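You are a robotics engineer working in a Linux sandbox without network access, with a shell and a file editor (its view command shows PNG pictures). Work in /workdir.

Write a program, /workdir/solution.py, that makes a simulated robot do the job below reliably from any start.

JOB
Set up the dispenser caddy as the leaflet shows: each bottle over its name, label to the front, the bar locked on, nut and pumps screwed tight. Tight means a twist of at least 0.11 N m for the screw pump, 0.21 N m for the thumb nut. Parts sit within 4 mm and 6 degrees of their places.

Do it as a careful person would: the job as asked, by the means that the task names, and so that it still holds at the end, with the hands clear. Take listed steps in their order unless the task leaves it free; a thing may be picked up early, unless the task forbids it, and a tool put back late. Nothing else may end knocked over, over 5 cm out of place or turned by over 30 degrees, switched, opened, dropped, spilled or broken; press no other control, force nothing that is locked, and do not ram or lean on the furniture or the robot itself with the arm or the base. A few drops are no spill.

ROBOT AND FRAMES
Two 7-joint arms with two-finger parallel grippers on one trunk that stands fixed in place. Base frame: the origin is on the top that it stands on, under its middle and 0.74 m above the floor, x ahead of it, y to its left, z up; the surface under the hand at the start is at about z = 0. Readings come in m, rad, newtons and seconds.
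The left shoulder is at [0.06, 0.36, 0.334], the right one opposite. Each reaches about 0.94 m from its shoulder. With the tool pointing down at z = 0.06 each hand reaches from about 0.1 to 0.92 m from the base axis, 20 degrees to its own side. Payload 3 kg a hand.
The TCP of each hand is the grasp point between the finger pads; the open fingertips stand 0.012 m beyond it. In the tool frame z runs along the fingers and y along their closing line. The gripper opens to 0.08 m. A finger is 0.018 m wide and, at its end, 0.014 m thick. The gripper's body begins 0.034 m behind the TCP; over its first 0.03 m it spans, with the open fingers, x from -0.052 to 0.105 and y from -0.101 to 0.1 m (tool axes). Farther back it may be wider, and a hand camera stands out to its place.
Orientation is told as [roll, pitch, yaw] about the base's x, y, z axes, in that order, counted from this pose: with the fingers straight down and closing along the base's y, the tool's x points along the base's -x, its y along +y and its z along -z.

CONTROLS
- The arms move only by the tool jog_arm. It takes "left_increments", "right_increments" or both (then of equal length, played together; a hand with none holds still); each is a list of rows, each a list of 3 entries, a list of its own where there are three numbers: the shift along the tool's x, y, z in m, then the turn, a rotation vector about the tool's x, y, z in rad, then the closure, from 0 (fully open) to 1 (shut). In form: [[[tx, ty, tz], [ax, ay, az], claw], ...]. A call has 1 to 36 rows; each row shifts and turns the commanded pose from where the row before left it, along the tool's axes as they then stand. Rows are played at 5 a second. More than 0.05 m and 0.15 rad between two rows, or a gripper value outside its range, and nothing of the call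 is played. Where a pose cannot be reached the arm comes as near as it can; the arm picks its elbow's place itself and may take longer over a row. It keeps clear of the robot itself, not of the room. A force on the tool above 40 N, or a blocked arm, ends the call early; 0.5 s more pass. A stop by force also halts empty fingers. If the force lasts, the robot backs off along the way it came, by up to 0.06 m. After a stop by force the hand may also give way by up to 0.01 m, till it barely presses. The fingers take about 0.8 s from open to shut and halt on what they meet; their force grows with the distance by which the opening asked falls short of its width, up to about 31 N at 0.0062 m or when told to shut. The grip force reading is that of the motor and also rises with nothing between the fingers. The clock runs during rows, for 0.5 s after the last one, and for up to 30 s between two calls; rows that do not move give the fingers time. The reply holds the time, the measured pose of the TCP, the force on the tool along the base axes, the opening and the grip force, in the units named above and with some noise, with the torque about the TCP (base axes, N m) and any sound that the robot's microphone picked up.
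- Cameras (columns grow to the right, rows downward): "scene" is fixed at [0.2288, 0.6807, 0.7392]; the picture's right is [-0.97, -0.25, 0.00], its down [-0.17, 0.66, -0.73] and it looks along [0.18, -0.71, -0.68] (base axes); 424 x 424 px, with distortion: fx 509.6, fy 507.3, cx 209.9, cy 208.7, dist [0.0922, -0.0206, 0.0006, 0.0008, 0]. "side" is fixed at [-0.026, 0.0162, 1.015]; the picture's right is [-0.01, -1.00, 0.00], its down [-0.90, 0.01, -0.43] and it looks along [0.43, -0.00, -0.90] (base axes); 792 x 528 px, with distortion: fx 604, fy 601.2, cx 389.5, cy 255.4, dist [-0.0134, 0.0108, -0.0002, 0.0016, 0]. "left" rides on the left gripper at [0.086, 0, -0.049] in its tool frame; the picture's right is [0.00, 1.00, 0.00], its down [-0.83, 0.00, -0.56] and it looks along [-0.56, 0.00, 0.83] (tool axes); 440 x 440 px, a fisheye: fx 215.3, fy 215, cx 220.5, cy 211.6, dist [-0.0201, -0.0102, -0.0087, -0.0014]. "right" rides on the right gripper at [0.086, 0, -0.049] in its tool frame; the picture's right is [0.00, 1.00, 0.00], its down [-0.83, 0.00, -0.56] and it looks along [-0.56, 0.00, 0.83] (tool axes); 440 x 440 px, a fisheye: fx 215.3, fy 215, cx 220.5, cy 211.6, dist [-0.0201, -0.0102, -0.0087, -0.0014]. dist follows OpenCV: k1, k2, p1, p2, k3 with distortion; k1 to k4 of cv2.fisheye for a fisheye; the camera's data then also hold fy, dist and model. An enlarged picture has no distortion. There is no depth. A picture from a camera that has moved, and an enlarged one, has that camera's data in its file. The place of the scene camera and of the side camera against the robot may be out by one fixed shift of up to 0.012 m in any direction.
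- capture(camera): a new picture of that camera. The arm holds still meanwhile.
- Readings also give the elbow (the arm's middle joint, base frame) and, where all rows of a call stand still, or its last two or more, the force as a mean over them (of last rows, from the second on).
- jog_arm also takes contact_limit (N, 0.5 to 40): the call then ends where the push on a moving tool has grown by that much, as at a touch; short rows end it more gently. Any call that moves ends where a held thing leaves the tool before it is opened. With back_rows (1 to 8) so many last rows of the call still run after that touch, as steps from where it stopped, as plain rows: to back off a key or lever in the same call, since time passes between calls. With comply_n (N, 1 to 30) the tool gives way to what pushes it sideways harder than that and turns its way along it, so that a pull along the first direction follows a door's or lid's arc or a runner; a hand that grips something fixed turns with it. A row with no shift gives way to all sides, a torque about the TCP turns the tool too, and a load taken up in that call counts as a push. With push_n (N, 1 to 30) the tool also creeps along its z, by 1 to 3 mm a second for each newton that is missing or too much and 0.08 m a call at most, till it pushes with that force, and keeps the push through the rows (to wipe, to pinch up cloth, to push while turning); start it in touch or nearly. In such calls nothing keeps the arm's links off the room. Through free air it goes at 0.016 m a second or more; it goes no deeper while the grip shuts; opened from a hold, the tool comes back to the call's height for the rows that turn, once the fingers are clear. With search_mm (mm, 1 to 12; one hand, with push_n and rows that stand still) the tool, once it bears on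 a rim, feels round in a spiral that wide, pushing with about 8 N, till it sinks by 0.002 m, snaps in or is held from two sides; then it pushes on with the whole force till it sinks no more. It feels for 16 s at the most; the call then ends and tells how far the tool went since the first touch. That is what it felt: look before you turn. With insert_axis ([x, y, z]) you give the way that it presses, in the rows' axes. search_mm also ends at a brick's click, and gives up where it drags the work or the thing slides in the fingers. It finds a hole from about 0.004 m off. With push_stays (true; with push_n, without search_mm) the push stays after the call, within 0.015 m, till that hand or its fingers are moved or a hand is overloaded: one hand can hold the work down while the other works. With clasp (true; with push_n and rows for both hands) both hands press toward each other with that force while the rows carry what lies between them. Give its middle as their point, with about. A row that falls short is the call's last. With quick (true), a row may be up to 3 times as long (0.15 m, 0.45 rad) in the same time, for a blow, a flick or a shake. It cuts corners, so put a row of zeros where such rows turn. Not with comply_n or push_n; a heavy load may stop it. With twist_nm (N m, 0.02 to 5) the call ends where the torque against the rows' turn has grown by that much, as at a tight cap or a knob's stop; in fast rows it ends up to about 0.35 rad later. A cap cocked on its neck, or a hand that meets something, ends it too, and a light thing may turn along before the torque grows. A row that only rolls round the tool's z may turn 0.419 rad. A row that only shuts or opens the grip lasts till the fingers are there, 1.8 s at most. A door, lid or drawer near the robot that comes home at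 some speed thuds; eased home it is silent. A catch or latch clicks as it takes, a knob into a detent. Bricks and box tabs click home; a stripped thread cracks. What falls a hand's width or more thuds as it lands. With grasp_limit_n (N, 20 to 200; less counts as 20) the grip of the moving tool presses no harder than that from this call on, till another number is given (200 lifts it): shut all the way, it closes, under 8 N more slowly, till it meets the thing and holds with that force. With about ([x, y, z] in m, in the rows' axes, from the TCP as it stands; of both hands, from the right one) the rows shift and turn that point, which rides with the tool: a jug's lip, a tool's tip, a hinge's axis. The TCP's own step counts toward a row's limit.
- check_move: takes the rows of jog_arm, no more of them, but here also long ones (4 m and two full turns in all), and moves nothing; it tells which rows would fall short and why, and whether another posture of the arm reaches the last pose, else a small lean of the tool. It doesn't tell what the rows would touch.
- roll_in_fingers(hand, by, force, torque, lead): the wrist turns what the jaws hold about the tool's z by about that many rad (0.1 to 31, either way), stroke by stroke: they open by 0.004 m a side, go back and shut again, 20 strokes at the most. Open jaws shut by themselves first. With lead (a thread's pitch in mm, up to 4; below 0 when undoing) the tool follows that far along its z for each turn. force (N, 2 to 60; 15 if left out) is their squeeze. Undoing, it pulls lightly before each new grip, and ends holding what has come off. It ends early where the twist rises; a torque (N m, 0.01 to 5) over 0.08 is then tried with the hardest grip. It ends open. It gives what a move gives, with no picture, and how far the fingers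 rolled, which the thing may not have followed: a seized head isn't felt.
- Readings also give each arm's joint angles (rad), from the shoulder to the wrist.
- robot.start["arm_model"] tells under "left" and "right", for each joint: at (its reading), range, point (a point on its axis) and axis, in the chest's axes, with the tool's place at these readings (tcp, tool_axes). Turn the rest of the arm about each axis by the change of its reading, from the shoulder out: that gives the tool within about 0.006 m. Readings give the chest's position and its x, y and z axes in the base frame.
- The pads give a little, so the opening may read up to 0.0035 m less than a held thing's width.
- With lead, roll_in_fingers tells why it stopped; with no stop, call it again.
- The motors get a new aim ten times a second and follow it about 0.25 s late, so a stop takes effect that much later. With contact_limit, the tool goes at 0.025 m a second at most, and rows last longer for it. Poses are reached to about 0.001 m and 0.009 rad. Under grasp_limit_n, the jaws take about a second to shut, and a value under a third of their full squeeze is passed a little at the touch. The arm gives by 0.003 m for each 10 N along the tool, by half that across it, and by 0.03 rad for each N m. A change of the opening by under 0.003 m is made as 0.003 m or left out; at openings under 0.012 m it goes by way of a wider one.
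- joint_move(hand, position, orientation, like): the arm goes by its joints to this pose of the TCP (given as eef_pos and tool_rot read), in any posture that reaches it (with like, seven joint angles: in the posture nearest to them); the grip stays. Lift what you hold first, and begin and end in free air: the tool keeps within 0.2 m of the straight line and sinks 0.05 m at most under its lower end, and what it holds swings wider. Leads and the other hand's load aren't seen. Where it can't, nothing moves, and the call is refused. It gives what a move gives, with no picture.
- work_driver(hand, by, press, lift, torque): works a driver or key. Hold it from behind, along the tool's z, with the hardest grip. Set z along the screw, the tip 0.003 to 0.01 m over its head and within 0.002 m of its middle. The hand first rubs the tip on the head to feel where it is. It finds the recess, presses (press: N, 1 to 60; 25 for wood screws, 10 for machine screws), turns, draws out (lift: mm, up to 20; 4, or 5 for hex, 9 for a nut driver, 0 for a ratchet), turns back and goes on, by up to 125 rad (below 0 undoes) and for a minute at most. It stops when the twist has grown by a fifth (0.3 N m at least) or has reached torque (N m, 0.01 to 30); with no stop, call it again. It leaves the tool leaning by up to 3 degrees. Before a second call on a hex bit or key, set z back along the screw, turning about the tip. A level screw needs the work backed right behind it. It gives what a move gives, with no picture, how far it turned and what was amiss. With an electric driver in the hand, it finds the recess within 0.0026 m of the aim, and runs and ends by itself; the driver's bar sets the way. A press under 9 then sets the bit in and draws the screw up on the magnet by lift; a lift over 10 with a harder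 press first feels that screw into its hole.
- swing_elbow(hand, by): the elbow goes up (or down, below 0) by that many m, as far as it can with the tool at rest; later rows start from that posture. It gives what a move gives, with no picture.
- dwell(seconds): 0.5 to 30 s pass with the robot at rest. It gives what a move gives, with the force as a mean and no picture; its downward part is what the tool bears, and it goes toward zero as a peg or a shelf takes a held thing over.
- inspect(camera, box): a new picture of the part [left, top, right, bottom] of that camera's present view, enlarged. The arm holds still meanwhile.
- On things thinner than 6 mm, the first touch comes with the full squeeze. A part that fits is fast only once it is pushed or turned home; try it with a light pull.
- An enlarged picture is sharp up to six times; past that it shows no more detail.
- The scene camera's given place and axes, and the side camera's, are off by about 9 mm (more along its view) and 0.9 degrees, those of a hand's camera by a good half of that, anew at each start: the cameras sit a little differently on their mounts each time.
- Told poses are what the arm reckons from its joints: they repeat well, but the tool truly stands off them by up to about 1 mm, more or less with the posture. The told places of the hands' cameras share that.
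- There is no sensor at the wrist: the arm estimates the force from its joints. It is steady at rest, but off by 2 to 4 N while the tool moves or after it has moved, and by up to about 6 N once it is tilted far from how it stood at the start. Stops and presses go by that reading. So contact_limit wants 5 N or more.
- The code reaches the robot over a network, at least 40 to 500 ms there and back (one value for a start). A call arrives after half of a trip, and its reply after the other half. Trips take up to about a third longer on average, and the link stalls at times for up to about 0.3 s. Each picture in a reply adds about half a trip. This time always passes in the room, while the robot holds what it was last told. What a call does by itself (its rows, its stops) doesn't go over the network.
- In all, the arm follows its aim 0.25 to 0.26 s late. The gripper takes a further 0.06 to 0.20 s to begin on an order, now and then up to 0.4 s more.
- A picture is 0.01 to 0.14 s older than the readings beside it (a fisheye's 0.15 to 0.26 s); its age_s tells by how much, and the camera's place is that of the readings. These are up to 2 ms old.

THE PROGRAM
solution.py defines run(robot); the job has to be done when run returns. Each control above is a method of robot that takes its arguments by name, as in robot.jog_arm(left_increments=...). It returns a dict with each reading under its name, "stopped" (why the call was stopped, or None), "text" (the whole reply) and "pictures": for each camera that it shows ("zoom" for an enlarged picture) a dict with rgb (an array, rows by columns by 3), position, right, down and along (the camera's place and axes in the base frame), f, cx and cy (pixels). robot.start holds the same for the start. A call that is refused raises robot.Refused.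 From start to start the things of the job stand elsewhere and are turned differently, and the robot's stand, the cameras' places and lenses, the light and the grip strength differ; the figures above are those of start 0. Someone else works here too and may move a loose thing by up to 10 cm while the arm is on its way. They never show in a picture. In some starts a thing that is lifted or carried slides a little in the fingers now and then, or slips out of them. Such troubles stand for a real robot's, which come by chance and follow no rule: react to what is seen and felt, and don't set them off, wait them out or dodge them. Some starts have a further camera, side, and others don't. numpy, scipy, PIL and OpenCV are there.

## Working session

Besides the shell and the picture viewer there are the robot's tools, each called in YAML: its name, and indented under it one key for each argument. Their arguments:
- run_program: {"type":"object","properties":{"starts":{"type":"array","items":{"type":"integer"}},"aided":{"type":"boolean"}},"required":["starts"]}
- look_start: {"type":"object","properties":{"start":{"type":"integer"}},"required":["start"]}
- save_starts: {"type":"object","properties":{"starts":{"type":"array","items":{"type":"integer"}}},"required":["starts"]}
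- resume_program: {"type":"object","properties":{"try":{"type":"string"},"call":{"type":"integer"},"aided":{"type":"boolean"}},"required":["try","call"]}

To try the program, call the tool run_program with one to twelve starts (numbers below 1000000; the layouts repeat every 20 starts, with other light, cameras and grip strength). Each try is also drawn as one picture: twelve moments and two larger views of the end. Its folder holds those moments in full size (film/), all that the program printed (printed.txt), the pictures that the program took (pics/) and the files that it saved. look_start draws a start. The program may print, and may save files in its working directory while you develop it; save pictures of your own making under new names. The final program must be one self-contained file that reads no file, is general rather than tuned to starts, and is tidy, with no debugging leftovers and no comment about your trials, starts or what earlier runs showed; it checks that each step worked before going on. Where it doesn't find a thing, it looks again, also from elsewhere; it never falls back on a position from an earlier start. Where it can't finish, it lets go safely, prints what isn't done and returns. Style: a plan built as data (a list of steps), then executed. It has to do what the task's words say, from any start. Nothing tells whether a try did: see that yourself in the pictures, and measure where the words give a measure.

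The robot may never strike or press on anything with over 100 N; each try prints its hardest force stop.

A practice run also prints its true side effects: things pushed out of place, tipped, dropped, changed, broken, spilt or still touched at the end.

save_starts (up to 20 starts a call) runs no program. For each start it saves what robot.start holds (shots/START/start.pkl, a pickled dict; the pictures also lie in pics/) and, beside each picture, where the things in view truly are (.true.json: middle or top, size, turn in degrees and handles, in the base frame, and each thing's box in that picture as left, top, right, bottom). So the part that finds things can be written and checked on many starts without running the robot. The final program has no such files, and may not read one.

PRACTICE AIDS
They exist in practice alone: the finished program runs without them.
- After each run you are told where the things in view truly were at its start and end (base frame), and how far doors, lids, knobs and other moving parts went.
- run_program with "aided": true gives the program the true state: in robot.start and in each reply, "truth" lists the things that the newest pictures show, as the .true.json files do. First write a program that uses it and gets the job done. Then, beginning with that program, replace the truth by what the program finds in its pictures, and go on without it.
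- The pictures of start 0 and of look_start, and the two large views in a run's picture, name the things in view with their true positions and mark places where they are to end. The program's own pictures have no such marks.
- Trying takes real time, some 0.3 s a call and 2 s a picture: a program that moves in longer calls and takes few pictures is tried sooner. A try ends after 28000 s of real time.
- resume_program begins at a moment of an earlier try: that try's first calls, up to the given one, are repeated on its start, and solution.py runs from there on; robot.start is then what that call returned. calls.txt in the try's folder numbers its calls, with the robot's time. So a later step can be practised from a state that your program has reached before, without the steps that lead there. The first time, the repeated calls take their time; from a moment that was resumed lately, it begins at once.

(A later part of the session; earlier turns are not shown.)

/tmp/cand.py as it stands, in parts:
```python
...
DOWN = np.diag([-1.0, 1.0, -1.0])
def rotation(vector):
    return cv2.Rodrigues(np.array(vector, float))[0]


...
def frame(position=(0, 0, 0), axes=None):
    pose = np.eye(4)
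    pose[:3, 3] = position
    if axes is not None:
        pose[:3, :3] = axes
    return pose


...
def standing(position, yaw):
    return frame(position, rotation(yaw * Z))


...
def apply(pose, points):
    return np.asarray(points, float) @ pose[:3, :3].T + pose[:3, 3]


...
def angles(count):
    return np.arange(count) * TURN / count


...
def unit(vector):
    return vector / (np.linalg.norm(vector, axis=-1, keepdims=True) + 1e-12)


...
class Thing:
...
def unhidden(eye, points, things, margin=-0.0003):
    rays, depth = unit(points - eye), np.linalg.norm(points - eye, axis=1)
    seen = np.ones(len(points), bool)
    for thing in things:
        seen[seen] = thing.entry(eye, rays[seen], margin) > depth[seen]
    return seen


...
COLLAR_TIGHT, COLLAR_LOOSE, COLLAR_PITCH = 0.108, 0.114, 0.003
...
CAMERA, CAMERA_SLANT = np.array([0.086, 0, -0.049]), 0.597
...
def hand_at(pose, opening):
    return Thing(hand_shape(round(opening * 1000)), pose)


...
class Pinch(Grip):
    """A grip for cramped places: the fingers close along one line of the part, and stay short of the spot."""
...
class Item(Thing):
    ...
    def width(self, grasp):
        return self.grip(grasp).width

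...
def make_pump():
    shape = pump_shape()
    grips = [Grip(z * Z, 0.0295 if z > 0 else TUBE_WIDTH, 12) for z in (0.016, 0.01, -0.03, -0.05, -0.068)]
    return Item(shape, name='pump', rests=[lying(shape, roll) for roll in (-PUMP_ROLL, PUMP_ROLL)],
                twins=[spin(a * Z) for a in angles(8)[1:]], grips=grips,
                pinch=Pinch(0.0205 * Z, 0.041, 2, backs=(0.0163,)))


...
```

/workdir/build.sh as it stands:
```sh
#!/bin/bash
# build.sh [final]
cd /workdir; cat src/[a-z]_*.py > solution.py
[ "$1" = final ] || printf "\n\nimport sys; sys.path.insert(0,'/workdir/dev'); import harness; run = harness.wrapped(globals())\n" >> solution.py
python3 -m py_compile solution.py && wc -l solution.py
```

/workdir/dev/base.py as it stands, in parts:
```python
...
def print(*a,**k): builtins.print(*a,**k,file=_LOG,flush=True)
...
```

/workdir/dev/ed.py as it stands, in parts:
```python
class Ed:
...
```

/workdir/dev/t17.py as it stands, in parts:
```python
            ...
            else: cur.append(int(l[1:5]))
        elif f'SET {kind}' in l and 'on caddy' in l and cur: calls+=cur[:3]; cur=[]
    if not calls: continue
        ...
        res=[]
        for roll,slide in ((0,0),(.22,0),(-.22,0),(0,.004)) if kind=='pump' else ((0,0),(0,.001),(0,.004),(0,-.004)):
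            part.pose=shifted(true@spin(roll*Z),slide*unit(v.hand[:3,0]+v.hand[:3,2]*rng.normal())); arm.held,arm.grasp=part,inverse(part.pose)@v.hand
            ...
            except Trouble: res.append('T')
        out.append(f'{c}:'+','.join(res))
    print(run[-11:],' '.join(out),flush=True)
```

View /workdir/dev/v/a.png

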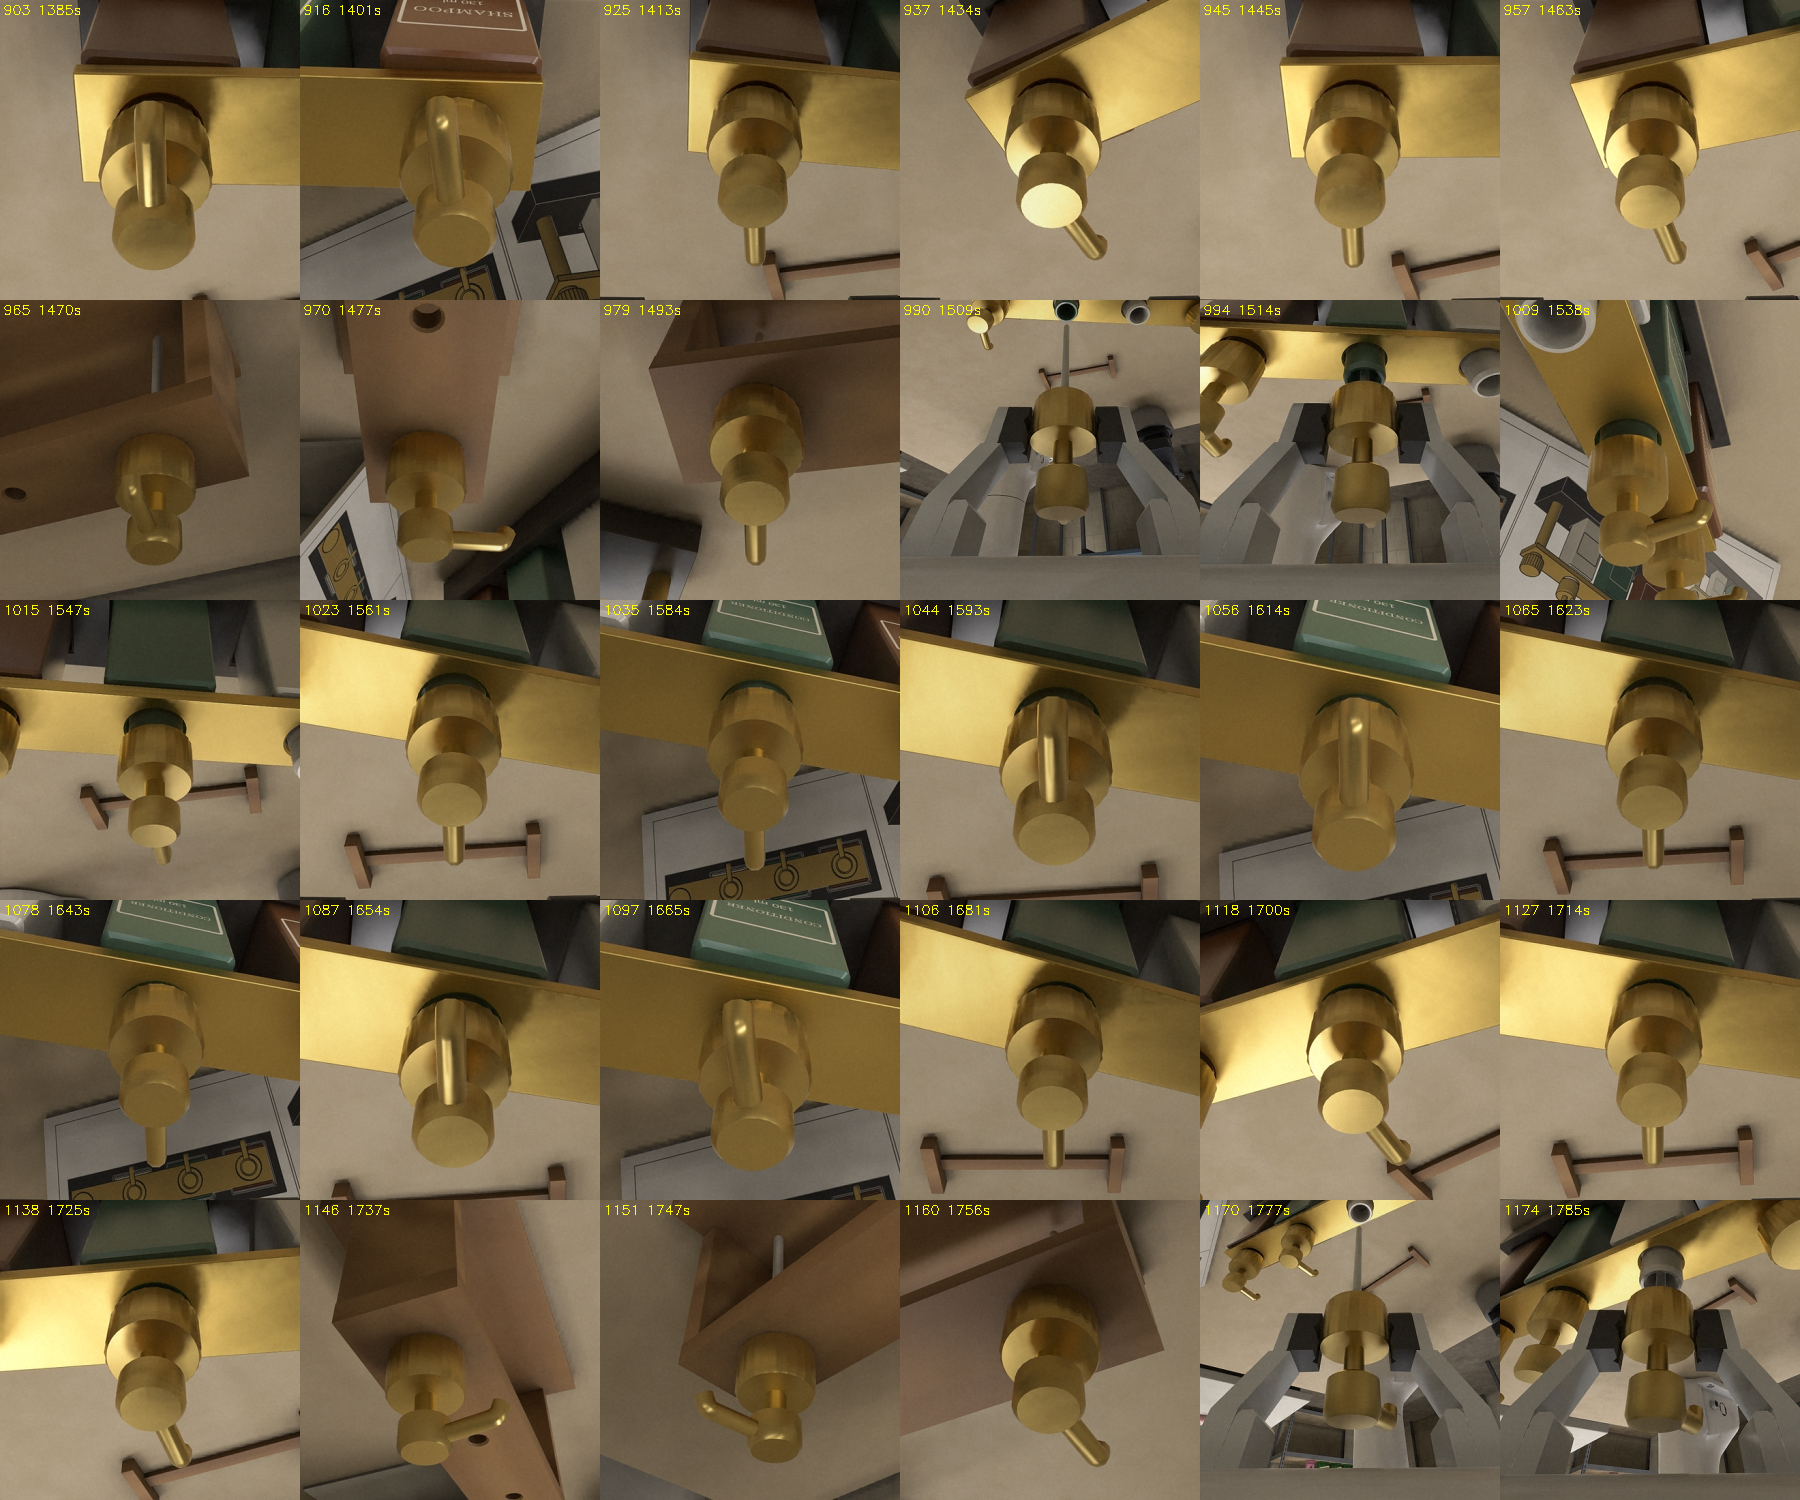

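View /workdir/runs/065_start238/film.png

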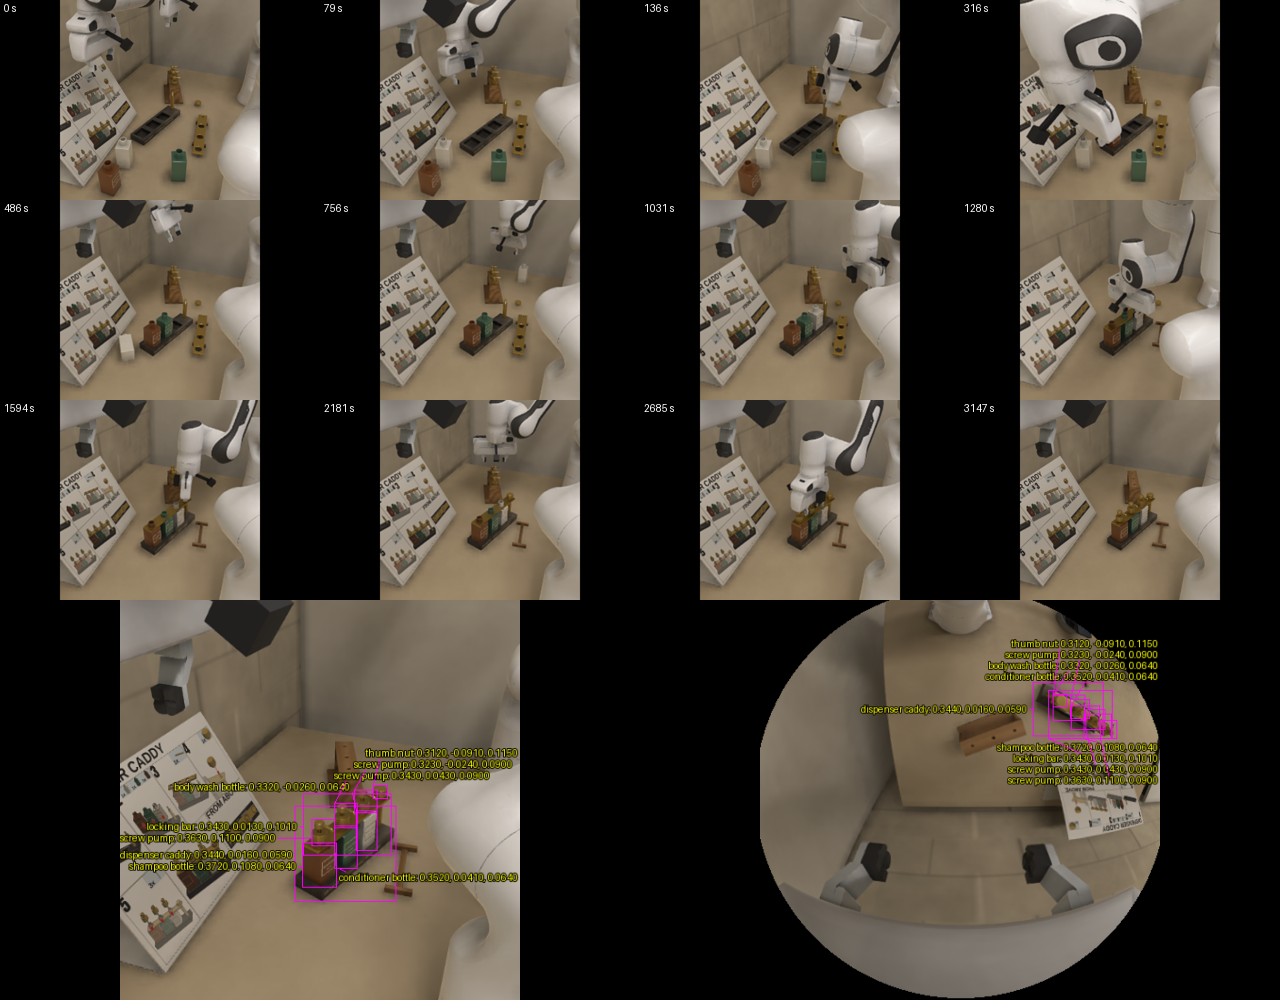

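```bash
cd /workdir; sed -n '/^class Grip/,/^def make_bottle/p' src/b_models.py; grep -n "def unhidden" -A16 src/*.py; grep -n "def hand_at" -B22 -A6 src/b_models.py; grep -n "def visible_edges" -A40 src/c_vision.py
```

```text
class Grip:
    """A point of a part at which the fingers can close on it."""
    spot: np.ndarray
    width: float
    sides: int      # from how many ways round its z they can come
    room: float = FINGER_ROOM   # how much wider they open

    @property
    def round(self):
        return self.sides > 4


@dataclass
class Pinch(Grip):
    """A grip for cramped places: the fingers close along one line of the part, and stay short of the spot."""
    line: tuple = (0, 0, 1)
    backs: tuple = (0,)


@dataclass(eq=False)
class Item(Thing):
    """A thing on the table, with what is known about finding and handling it."""
    name: str = ''
    rests: tuple = (frame(),)   # the poses in which it rests, but for their place and yaw
    twins: tuple = ()           # changes of its pose that are hard to tell from afar
    same: tuple = (frame(),)    # changes of its pose that leave its shape as it is
    grips: tuple = ()           # the best first
    pinch: Pinch = None
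    goals: tuple = ()           # the places in which it is to end
    tries: list = field(default_factory=list)   # the arms and poses with which it has been reached for

    @property
    def sides(self):
        return self.grips[0].sides if self.grips else 0

    @property
    def spot(self):
        return self.grips[0].spot if self.grips else self.shape.middle

    def grip(self, grasp):
        """The grip that goes with a grasp, a pose of the hand in the part's frame."""
        if self.pinch and abs(grasp[:3, 1] @ self.pinch.line) > 0.7:
            return self.pinch
        return min(self.grips, key=lambda grip: np.linalg.norm(apply(grasp, 0.003 * Z) - grip.spot))

    def width(self, grasp):
        return self.grip(grasp).width

    def opening(self, grasp):
        return self.width(grasp) + self.grip(grasp).room

    def drift(self, pose):
        """How far its parts are from where another pose has them."""
        return np.linalg.norm(apply(pose, self.shape.corners) - self.corners, axis=1).max()

    def tried(self, arm, hand):
        return sum(other is arm and np.dot(separation(pose, hand), (1, 0.1)) < 0.04 for other, pose in self.tries)


def lying(shape, roll=0.0, slope=0.0):
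    """The pose of a shape on the table, its z along -y."""
    pose = spin((QUARTER - slope) * X) @ spin(roll * Z)
    return shifted(pose, -lowest(shape, pose) * Z)


def overturned(shape):
    return frame(shape.high[2] * Z, rotation(HALF * X))


def make_bottle(name, colour):
src/a_geom.py:271:def unhidden(eye, points, things, margin=-0.0003):
src/a_geom.py-272-    rays, depth = unit(points - eye), np.linalg.norm(points - eye, axis=1)
src/a_geom.py-273-    seen = np.ones(len(points), bool)
src/a_geom.py-274-    for thing in things:
src/a_geom.py-275-        seen[seen] = thing.entry(eye, rays[seen], margin) > depth[seen]
src/a_geom.py-276-    return seen
src/a_geom.py-277-
src/a_geom.py-278-
69-
70-
71-def leaflet_shape():
72-    outline = ((-0.096, 0), (0.089, 0.265), (0.096, 0))
73-    return Shape([Solid([(x, y, z) for x in (-0.21, 0.21) for y, z in outline], 'print')], spacing=0.01)
74-
75-
76-@lru_cache(None)
77-def hand_shape(millimetres):
78-    """The gripper at an opening, in the tool's frame."""
79-    solids = [box(0.021, 0.101, (-0.055, -0.034)), box(0.032, 0.103, (-0.108, -0.048)),
80-              box((-0.052, -0.03), 0.03, (-0.092, -0.046)), box((0.074, 0.106), 0.015, (-0.078, -0.04)),
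81-              box((0.03, 0.09), 0.009, (-0.13, -0.066)), rod(0.052, -0.26, -0.105, sides=12)]
82-    for side in (-1, 1):
83-        def slab(half, inner, outer, z):
84-            return [(x, side * (millimetres / 2000 + y), z) for x in (-half, half) for y in (inner, outer)]
85-        solids += [Solid(slab(0.009, 0, 0.014, 0.012) + slab(0.009, 0, 0.015, -0.007)),
86-                   Solid(slab(0.0095, 0.007, 0.016, -0.004) + slab(0.0105, 0.017, 0.032, -0.022)),
87-                   Solid(slab(0.0105, 0.011, 0.032, -0.022) + slab(0.0105, 0.011, 0.034, -0.036))]
88-    return Shape(solids)
89-
90-
91:def hand_at(pose, opening):
92-    return Thing(hand_shape(round(opening * 1000)), pose)
93-
94-
95-def limb(a, b, radius):
96-    return Thing(Shape([rod(radius, 0, np.linalg.norm(b - a), sides=8)]), frame(a, rotation(turn_onto(Z, b - a))))
97-
229:def visible_edges(view, thing, scene):
230-    """The edges that a view shows: pixels, normals, which are outlines, and how a step of the thing moves them."""
231-    points, along, outline = thing.shape.edges(apply(inverse(thing.pose), view.eye))
232-    points, along = apply(thing.pose, points), along @ thing.pose[:3, :3].T
233-    keep = view.sees(points, scene.things) & (np.abs(np.sum(unit(points - view.eye) * along, 1)) < 0.96)
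234-    points, pixels = points[keep], view.project(points[keep])
235-    normals = unit(view.project(points + 1e-4 * along[keep]) - pixels)[:, ::-1] * [-1, 1]
236-    moves = [(view.project(points + 1e-6 * axis) - pixels) / 1e-6 for axis in np.eye(3)]
237-    slope = np.sum(moves * normals, 2).T
238-    return pixels, normals, outline[keep], np.c_[slope, np.cross(points - thing.middle, slope)]
239-
240-
241-def edges_across(view, pixels, normals, reach):
242-    """For each half pixel along the normals: its offset, and the contrast where there is an edge."""
243-    offsets = np.arange(-reach - 1, reach + 1.25, 0.5)
244-    line = pixels[:, None] + offsets[None, :, None] * normals[:, None]
245-    tangents = (normals[:, ::-1] * [1, -1])[:, None]
246-    profile = np.mean([sample(view.smooth, line + k * tangents) for k in (-2, -1, 0, 1, 2)], 0)
247-    contrast = np.linalg.norm(profile[:, 2:] - profile[:, :-2], axis=2)
248-    before, here, after = contrast[:, :-2], contrast[:, 1:-1], contrast[:, 2:]
249-    exact = offsets[2:-2] + 0.25 * np.clip((after - before) / np.maximum(2 * here - before - after, 1e-6), -1, 1)
250-    return exact, np.where((here >= before) & (here > after), here, 0)
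251-
252-
253-def clarity(contrast):
254-    return np.clip((contrast - 0.015) / 0.06, 0, 1)
255-
256-
257-def edge_hits(view, thing, scene):
258-    """How well a view bears out each of a thing's edges, and which of these are outlines."""
259-    pixels, normals, outline, _ = visible_edges(view, thing, scene)
260-    if not len(pixels):
261-        return np.zeros(0), outline
262-    offsets, contrast = edges_across(view, pixels, normals, 3)
263-    return (clarity(contrast) * np.exp(-0.5 * (offsets / 1.5) ** 2)).max(1), outline
264-
265-
266-def swivelled(thing, view, scene, turns):
267-    """A thing's pose after the one of some turns about its z that puts the most of its outline on edges."""
268-    def votes(turn):
269-        hits, outline = edge_hits(view, Thing(thing.shape, thing.pose @ spin(turn * Z)), scene)
```

```bash
cd /workdir/dev; cat > /tmp/e.py <<'EOF'
from ed import Ed
b, f, g = Ed('b'), Ed('f'), Ed('g')
b('''    pinch: Pinch = None
''', '''    pinch: Pinch = None
    pointer: np.ndarray = None  # points of it that show how it is turned
''')
b('''    def drift(self, pose):''', '''    def blindness(self, grasp):
        """The share of its pointer that the hand's camera does not see with a grasp."""
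        if self.pointer is None:
            return 0
        eye, screens = apply(grasp, CAMERA), [Thing(self.shape, frame()), hand_at(grasp, self.width(grasp))]
        return 1 - unhidden(eye, self.pointer + 0.005 * unit(eye - self.pointer), screens, 0.001).mean()

    def drift(self, pose):''')
b('''                pinch=Pinch(0.0205 * Z, 0.041, 2, backs=(0.0163,)))''', '''                pinch=Pinch(0.0205 * Z, 0.041, 2, backs=(0.0163,)),
                pointer=np.array([(0, -y, 0.0357) for y in (0.021, 0.025, 0.029)]))''')
f('''            found.append((cost + extra + tight, arm, i, k, way, place))''', '''            blind = self.part.blindness(grasp) if place in self.part.goals else 0
                found.append((cost + extra + tight + 1.5 * blind, arm, i, k, way, place))''')
g('standing((x, 0, COLLAR_LOOSE), 0.06)', 'frame((x, 0, COLLAR_LOOSE))')
EOF
PYTHONPATH=. python3 /tmp/e.py; cd ..; sed -n '/def variants/,/return by_cost/p' src/f_plan.py; ./build.sh final; cp solution.py /tmp/cand.py; cp dev/final_v4.py solution.py; cat > /tmp/x.py <<'EOF'
import sys, time; sys.path.insert(0,'/tmp')
from cand import *
p = make_pump(); t0 = time.time()
print('side ', *[f'{np.degrees(s):4.0f}' for s in angles(12)])
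for lean in np.radians(np.arange(-60, 61, 15)):
    print(f'{np.degrees(lean):4.0f} ', *[f'{p.blindness(frame(p.spot, rotation(s * Z) @ rotation(lean * Y) @ DOWN)):4.1f}' for s in angles(12)])
print((time.time()-t0)/108)
EOF
python3 /tmp/x.py
```

```text
    def variants(self, cost, arm, i, place):
        found = []
        for k, (extra, grasp) in enumerate(self.holds[i]):
            tight, way = self.leaving(arm, i, k)
            if way:
                tight += cramp(hand_fits(arm, place.pose @ grasp, self.part.opening(grasp), self.rest))
                blind = self.part.blindness(grasp) if place in self.part.goals else 0
                found.append((cost + extra + tight + 1.5 * blind, arm, i, k, way, place))
                if tight == 0:
                    break
        return by_cost(found)[:2]
2354 solution.py
side     0   30   60   90  120  150  180  210  240  270  300  330
 -60   0.3  0.3  1.0  1.0  1.0  0.3  0.3  1.0  1.0  1.0  1.0  1.0
 -45   0.3  0.0  1.0  1.0  1.0  0.0  0.3  0.7  1.0  1.0  1.0  0.7
 -30   0.3  0.0  0.7  1.0  0.7  0.0  0.3  0.7  1.0  1.0  1.0  0.7
 -15   0.3  0.0  0.7  0.7  0.7  0.0  0.3  1.0  1.0  1.0  1.0  1.0
   0   0.3  0.0  0.3  0.7  0.3  0.0  0.3  1.0  1.0  1.0  1.0  1.0
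  15   0.3  0.0  0.3  0.3  0.3  0.0  0.3  0.0  1.0  1.0  1.0  0.0
  30   0.0  0.0  0.0  0.0  0.0  0.0  0.0  0.0  1.0  1.0  1.0  0.0
  45   0.0  0.0  0.0  0.0  0.0  0.0  0.0  0.0  0.7  1.0  0.7  0.0
  60   0.0  0.0  0.0  0.0  0.0  0.0  0.0  0.0  0.3  0.7  0.3  0.0
0.0004625541192513925
```

```bash
cd /workdir; ./build.sh >/dev/null; cd dev; sed -e "s/for roll,slide in ((0,0),(.22,0),(-.22,0),(0,.004)) if/for roll,slide in ((0,0),(.2,0),(-.2,0)) if/" -e "s/out.append(f'{c}:'+','.join(res))/G=inverse(true)@v.hand; print('R',round(part.blindness(G),1),'side',round(np.degrees(heading(G[:3,1]))-90)%360,'lean',round(np.degrees(np.arcsin(G[2,0]))),*[r.split('\/')[0] for r in res],run[-8:],c,flush=True)/" -e "s/calls+=cur\[:3\]/calls+=cur[1:2]/" t17.py > t24.py; export OMP_NUM_THREADS=1; timeout 560 python3 t24.py pump $(ls ../runs | grep -E '^(056|057|051)_') 2>&1 | grep -E '^R|Error' | sort -k2,2n -k4,4n > /tmp/blind.txt; cp final_v4.py ../solution.py; cut -d' ' -f2-9 /tmp/blind.txt | paste - - - 
```

```text
0.0 side 60 lean 15 0 1 1	0.0 side 90 lean 45 0 0 0	0.0 side 90 lean 46 0 -0 0
0.0 side 95 lean 46 0 1 0	0.0 side 119 lean 15 -1 -2 -1	0.0 side 120 lean 14 -0 -1 -0
0.0 side 120 lean 15 -0 -0 -1	0.0 side 120 lean 30 -0 -0 1	0.0 side 121 lean 15 -1 -0 -0
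0.0 side 122 lean 32 -1 -2 -1	0.0 side 123 lean 32 -0 0 -2	0.3 side 60 lean -1 -0 -1 -1
0.3 side 60 lean -1 -1 1 -3	0.3 side 60 lean 0 -0 0 -0	0.3 side 60 lean 0 -0 1 -1
0.3 side 61 lean -1 -0 0 0	0.3 side 61 lean -1 -0 0 1	0.3 side 61 lean -1 -1 -1 -0
0.3 side 61 lean 0 -0 0 -1	0.3 side 61 lean 0 -0 1 -1	0.3 side 61 lean 0 -0 1 -1
0.3 side 61 lean 0 -1 -1 -2	0.3 side 61 lean 0 0 1 0	0.3 side 61 lean 0 1 0 -2
0.3 side 84 lean 15 -0 0 -1	0.3 side 89 lean 15 -0 -0 -0	0.3 side 90 lean 15 0 1 0
0.3 side 90 lean 15 0 2 0	0.3 side 119 lean 0 -0 -1 -2	0.3 side 119 lean 0 -0 -2 -0
0.3 side 119 lean 0 -0 2 -2	0.3 side 119 lean 0 0 -1 -0	0.3 side 120 lean 0 -0 -0 0
0.3 side 120 lean 0 -2 -2 -1	0.3 side 120 lean 0 -2 1 -1	0.3 side 120 lean 0 0 -0 -1
0.3 side 120 lean 0 0 0 -0	0.3 side 120 lean 0 0 1 -1	0.3 side 120 lean 14 0 1 1
0.3 side 123 lean -1 0 -1 -1	0.3 side 192 lean -45 -1 7 -14	0.3 side 204 lean -45 2 4 -11
0.3 side 205 lean -45 -0 9 -3	0.7 side 89 lean 0 -0 -0 1	0.7 side 89 lean 0 -0 -1 -0
0.7 side 89 lean 0 -0 -1 -0	0.7 side 89 lean 0 -0 -1 -1	0.7 side 89 lean 0 -0 -1 -1
0.7 side 89 lean 0 -0 -1 1	0.7 side 89 lean 0 -1 -0 1	0.7 side 89 lean 0 0 0 0
0.7 side 89 lean 0 0 1 -0	0.7 side 89 lean 0 0 1 -0	0.7 side 90 lean -1 0 1 1
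0.7 side 90 lean -15 -0 -1 -1	0.7 side 90 lean 0 -0 -1 0	0.7 side 90 lean 0 -0 -1 0
0.7 side 90 lean 0 -0 0 -0	0.7 side 90 lean 0 -1 -1 0	0.7 side 90 lean 0 1 -0 1
1.0 side 200 lean -45 -0 11 -16	1.0 side 200 lean -46 4 11 -20	1.0 side 203 lean -45 -0 12 -16
1.0 side 203 lean -60 -0 5 -12	1.0 side 204 lean -44 0 10 -11	1.0 side 204 lean -45 0 11 -16
1.0 side 204 lean -45 2 10 -8	1.0 side 204 lean -45 3 7 -7	1.0 side 204 lean -46 0 6 -2
1.0 side 204 lean -60 -5 9 -12	1.0 side 204 lean -60 3 10 -12	1.0 side 205 lean -45 -0 7 -12
1.0 side 205 lean -45 0 7 -12	1.0 side 205 lean -45 2 5 -7	1.0 side 205 lean -60 0 7 -16
1.0 side 206 lean -46 -4 1 -13	1.0 side 238 lean 0 -0 0 -31	1.0 side 239 lean -1 0 1 -0
1.0 side 239 lean -15 -0 1 -0	1.0 side 239 lean 0 -0 0 -1	1.0 side 239 lean 0 -2 -1 -1
1.0 side 239 lean 0 0 1 -0	1.0 side 239 lean 0 0 1 1	1.0 side 239 lean 0 0 1 2
1.0 side 240 lean -1 0 1 0	1.0 side 240 lean -15 0 0 1	1.0 side 240 lean -15 0 1 -0
1.0 side 240 lean -15 0 1 -0	1.0 side 240 lean -15 0 1 2	1.0 side 240 lean -15 1 1 1
1.0 side 240 lean -15 1 5 1	1.0 side 240 lean -16 -0 7 1	1.0 side 241 lean -15 1 2 -7
1.0 side 241 lean 0 0 1 1	1.0 side 242 lean -15 1 0 1	1.0 side 270 lean -1 -2 12 -3
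1.0 side 270 lean -15 -2 14 -12	1.0 side 270 lean -16 2 18 -11	1.0 side 299 lean -15 -1 -2 9
1.0 side 300 lean -15 -3 -2 -3	1.0 side 300 lean -15 -3 11 -1	1.0 side 301 lean -15 -0 -1 0
```

```bash
cd /workdir && cmp solution.py dev/final_v4.py && echo same; ls; ls dev | head -80; diff -r src dev/src_ctx17
```

```text
same
__pycache__
build.sh
dev
dump.py
old
pics
runs
shots
solution.py
src
start0
v
__pycache__
base.py
bench.py
bench2.py
cal_a.py
calls.py
cls.py
col.py
col2.py
d1.py
d10.py
d11.py
d12.py
d13.py
d14.py
d15.py
d16.py
d2.py
d3.py
d4.py
d5.py
d6.py
d7.py
d8.py
d9.py
dims.py
dims2.py
dims3.py
drop.py
drops.sh
e1.py
ed.py
exp.txt
exp_search.py
exp_torque.py
exp_unstick.py
extra_pinch.txt
final_v1.py
final_v2.py
final_v3.py
final_v4.py
harness.py
held.pkl
heldset.py
holes.py
hooks.py
kin.py
lab1.py
lab2.py
lab3.py
lg.sh
lib.py
mont.py
mount14.pkl
mounts.pkl
moved.py
mz.py
names.py
nudges.py
nutend.py
nutturn.py
pre1.py
pre2.py
refused.py
resume.txt
runsim.sh
show.py
sim.py
src_ctx15
src_ctx16
src_ctx17
t1.py
t10.py
t11.py
t12.py
t13.py
t14.py
t15.py
t16.py
t17.py
diff -r src/b_models.py dev/src_ctx17/b_models.py
135d134
<     pointer: np.ndarray = None  # points of it that show how it is turned
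159,165d157
<     def blindness(self, grasp):
<         """The share of its pointer that the hand's camera does not see with a grasp."""
<         if self.pointer is None:
<             return 0
<         eye, screens = apply(grasp, CAMERA), [Thing(self.shape, frame()), hand_at(grasp, self.width(grasp))]
<         return 1 - unhidden(eye, self.pointer + 0.005 * unit(eye - self.pointer), screens, 0.001).mean()
< 
212,213c204
<                 pinch=Pinch(0.0205 * Z, 0.041, 2, backs=(0.0163,)),
<                 pointer=np.array([(0, -y, 0.0357) for y in (0.021, 0.025, 0.029)]))
---
>                 pinch=Pinch(0.0205 * Z, 0.041, 2, backs=(0.0163,)))
diff -r src/f_plan.py dev/src_ctx17/f_plan.py
191,192c191
<                 blind = self.part.blindness(grasp) if place in self.part.goals else 0
<                 found.append((cost + extra + tight + 1.5 * blind, arm, i, k, way, place))
---
>                 found.append((cost + extra + tight, arm, i, k, way, place))
diff -r src/g_job.py dev/src_ctx17/g_job.py
30c30
<         self.necks = {name: Place(frame((x, 0, COLLAR_LOOSE)), self.caddy, (TUBE + 0.03, 0.018), 0.0025,
---
>         self.necks = {name: Place(standing((x, 0, COLLAR_LOOSE), 0.06), self.caddy, (TUBE + 0.03, 0.018), 0.0025,
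```

```bash
cd /workdir; wc -l src/* solution.py
```

```text
   278 src/a_geom.py
   215 src/b_models.py
   325 src/c_vision.py
   283 src/d_find.py
   380 src/e_arm.py
   273 src/f_plan.py
   600 src/g_job.py
  2344 solution.py
  4698 total
```

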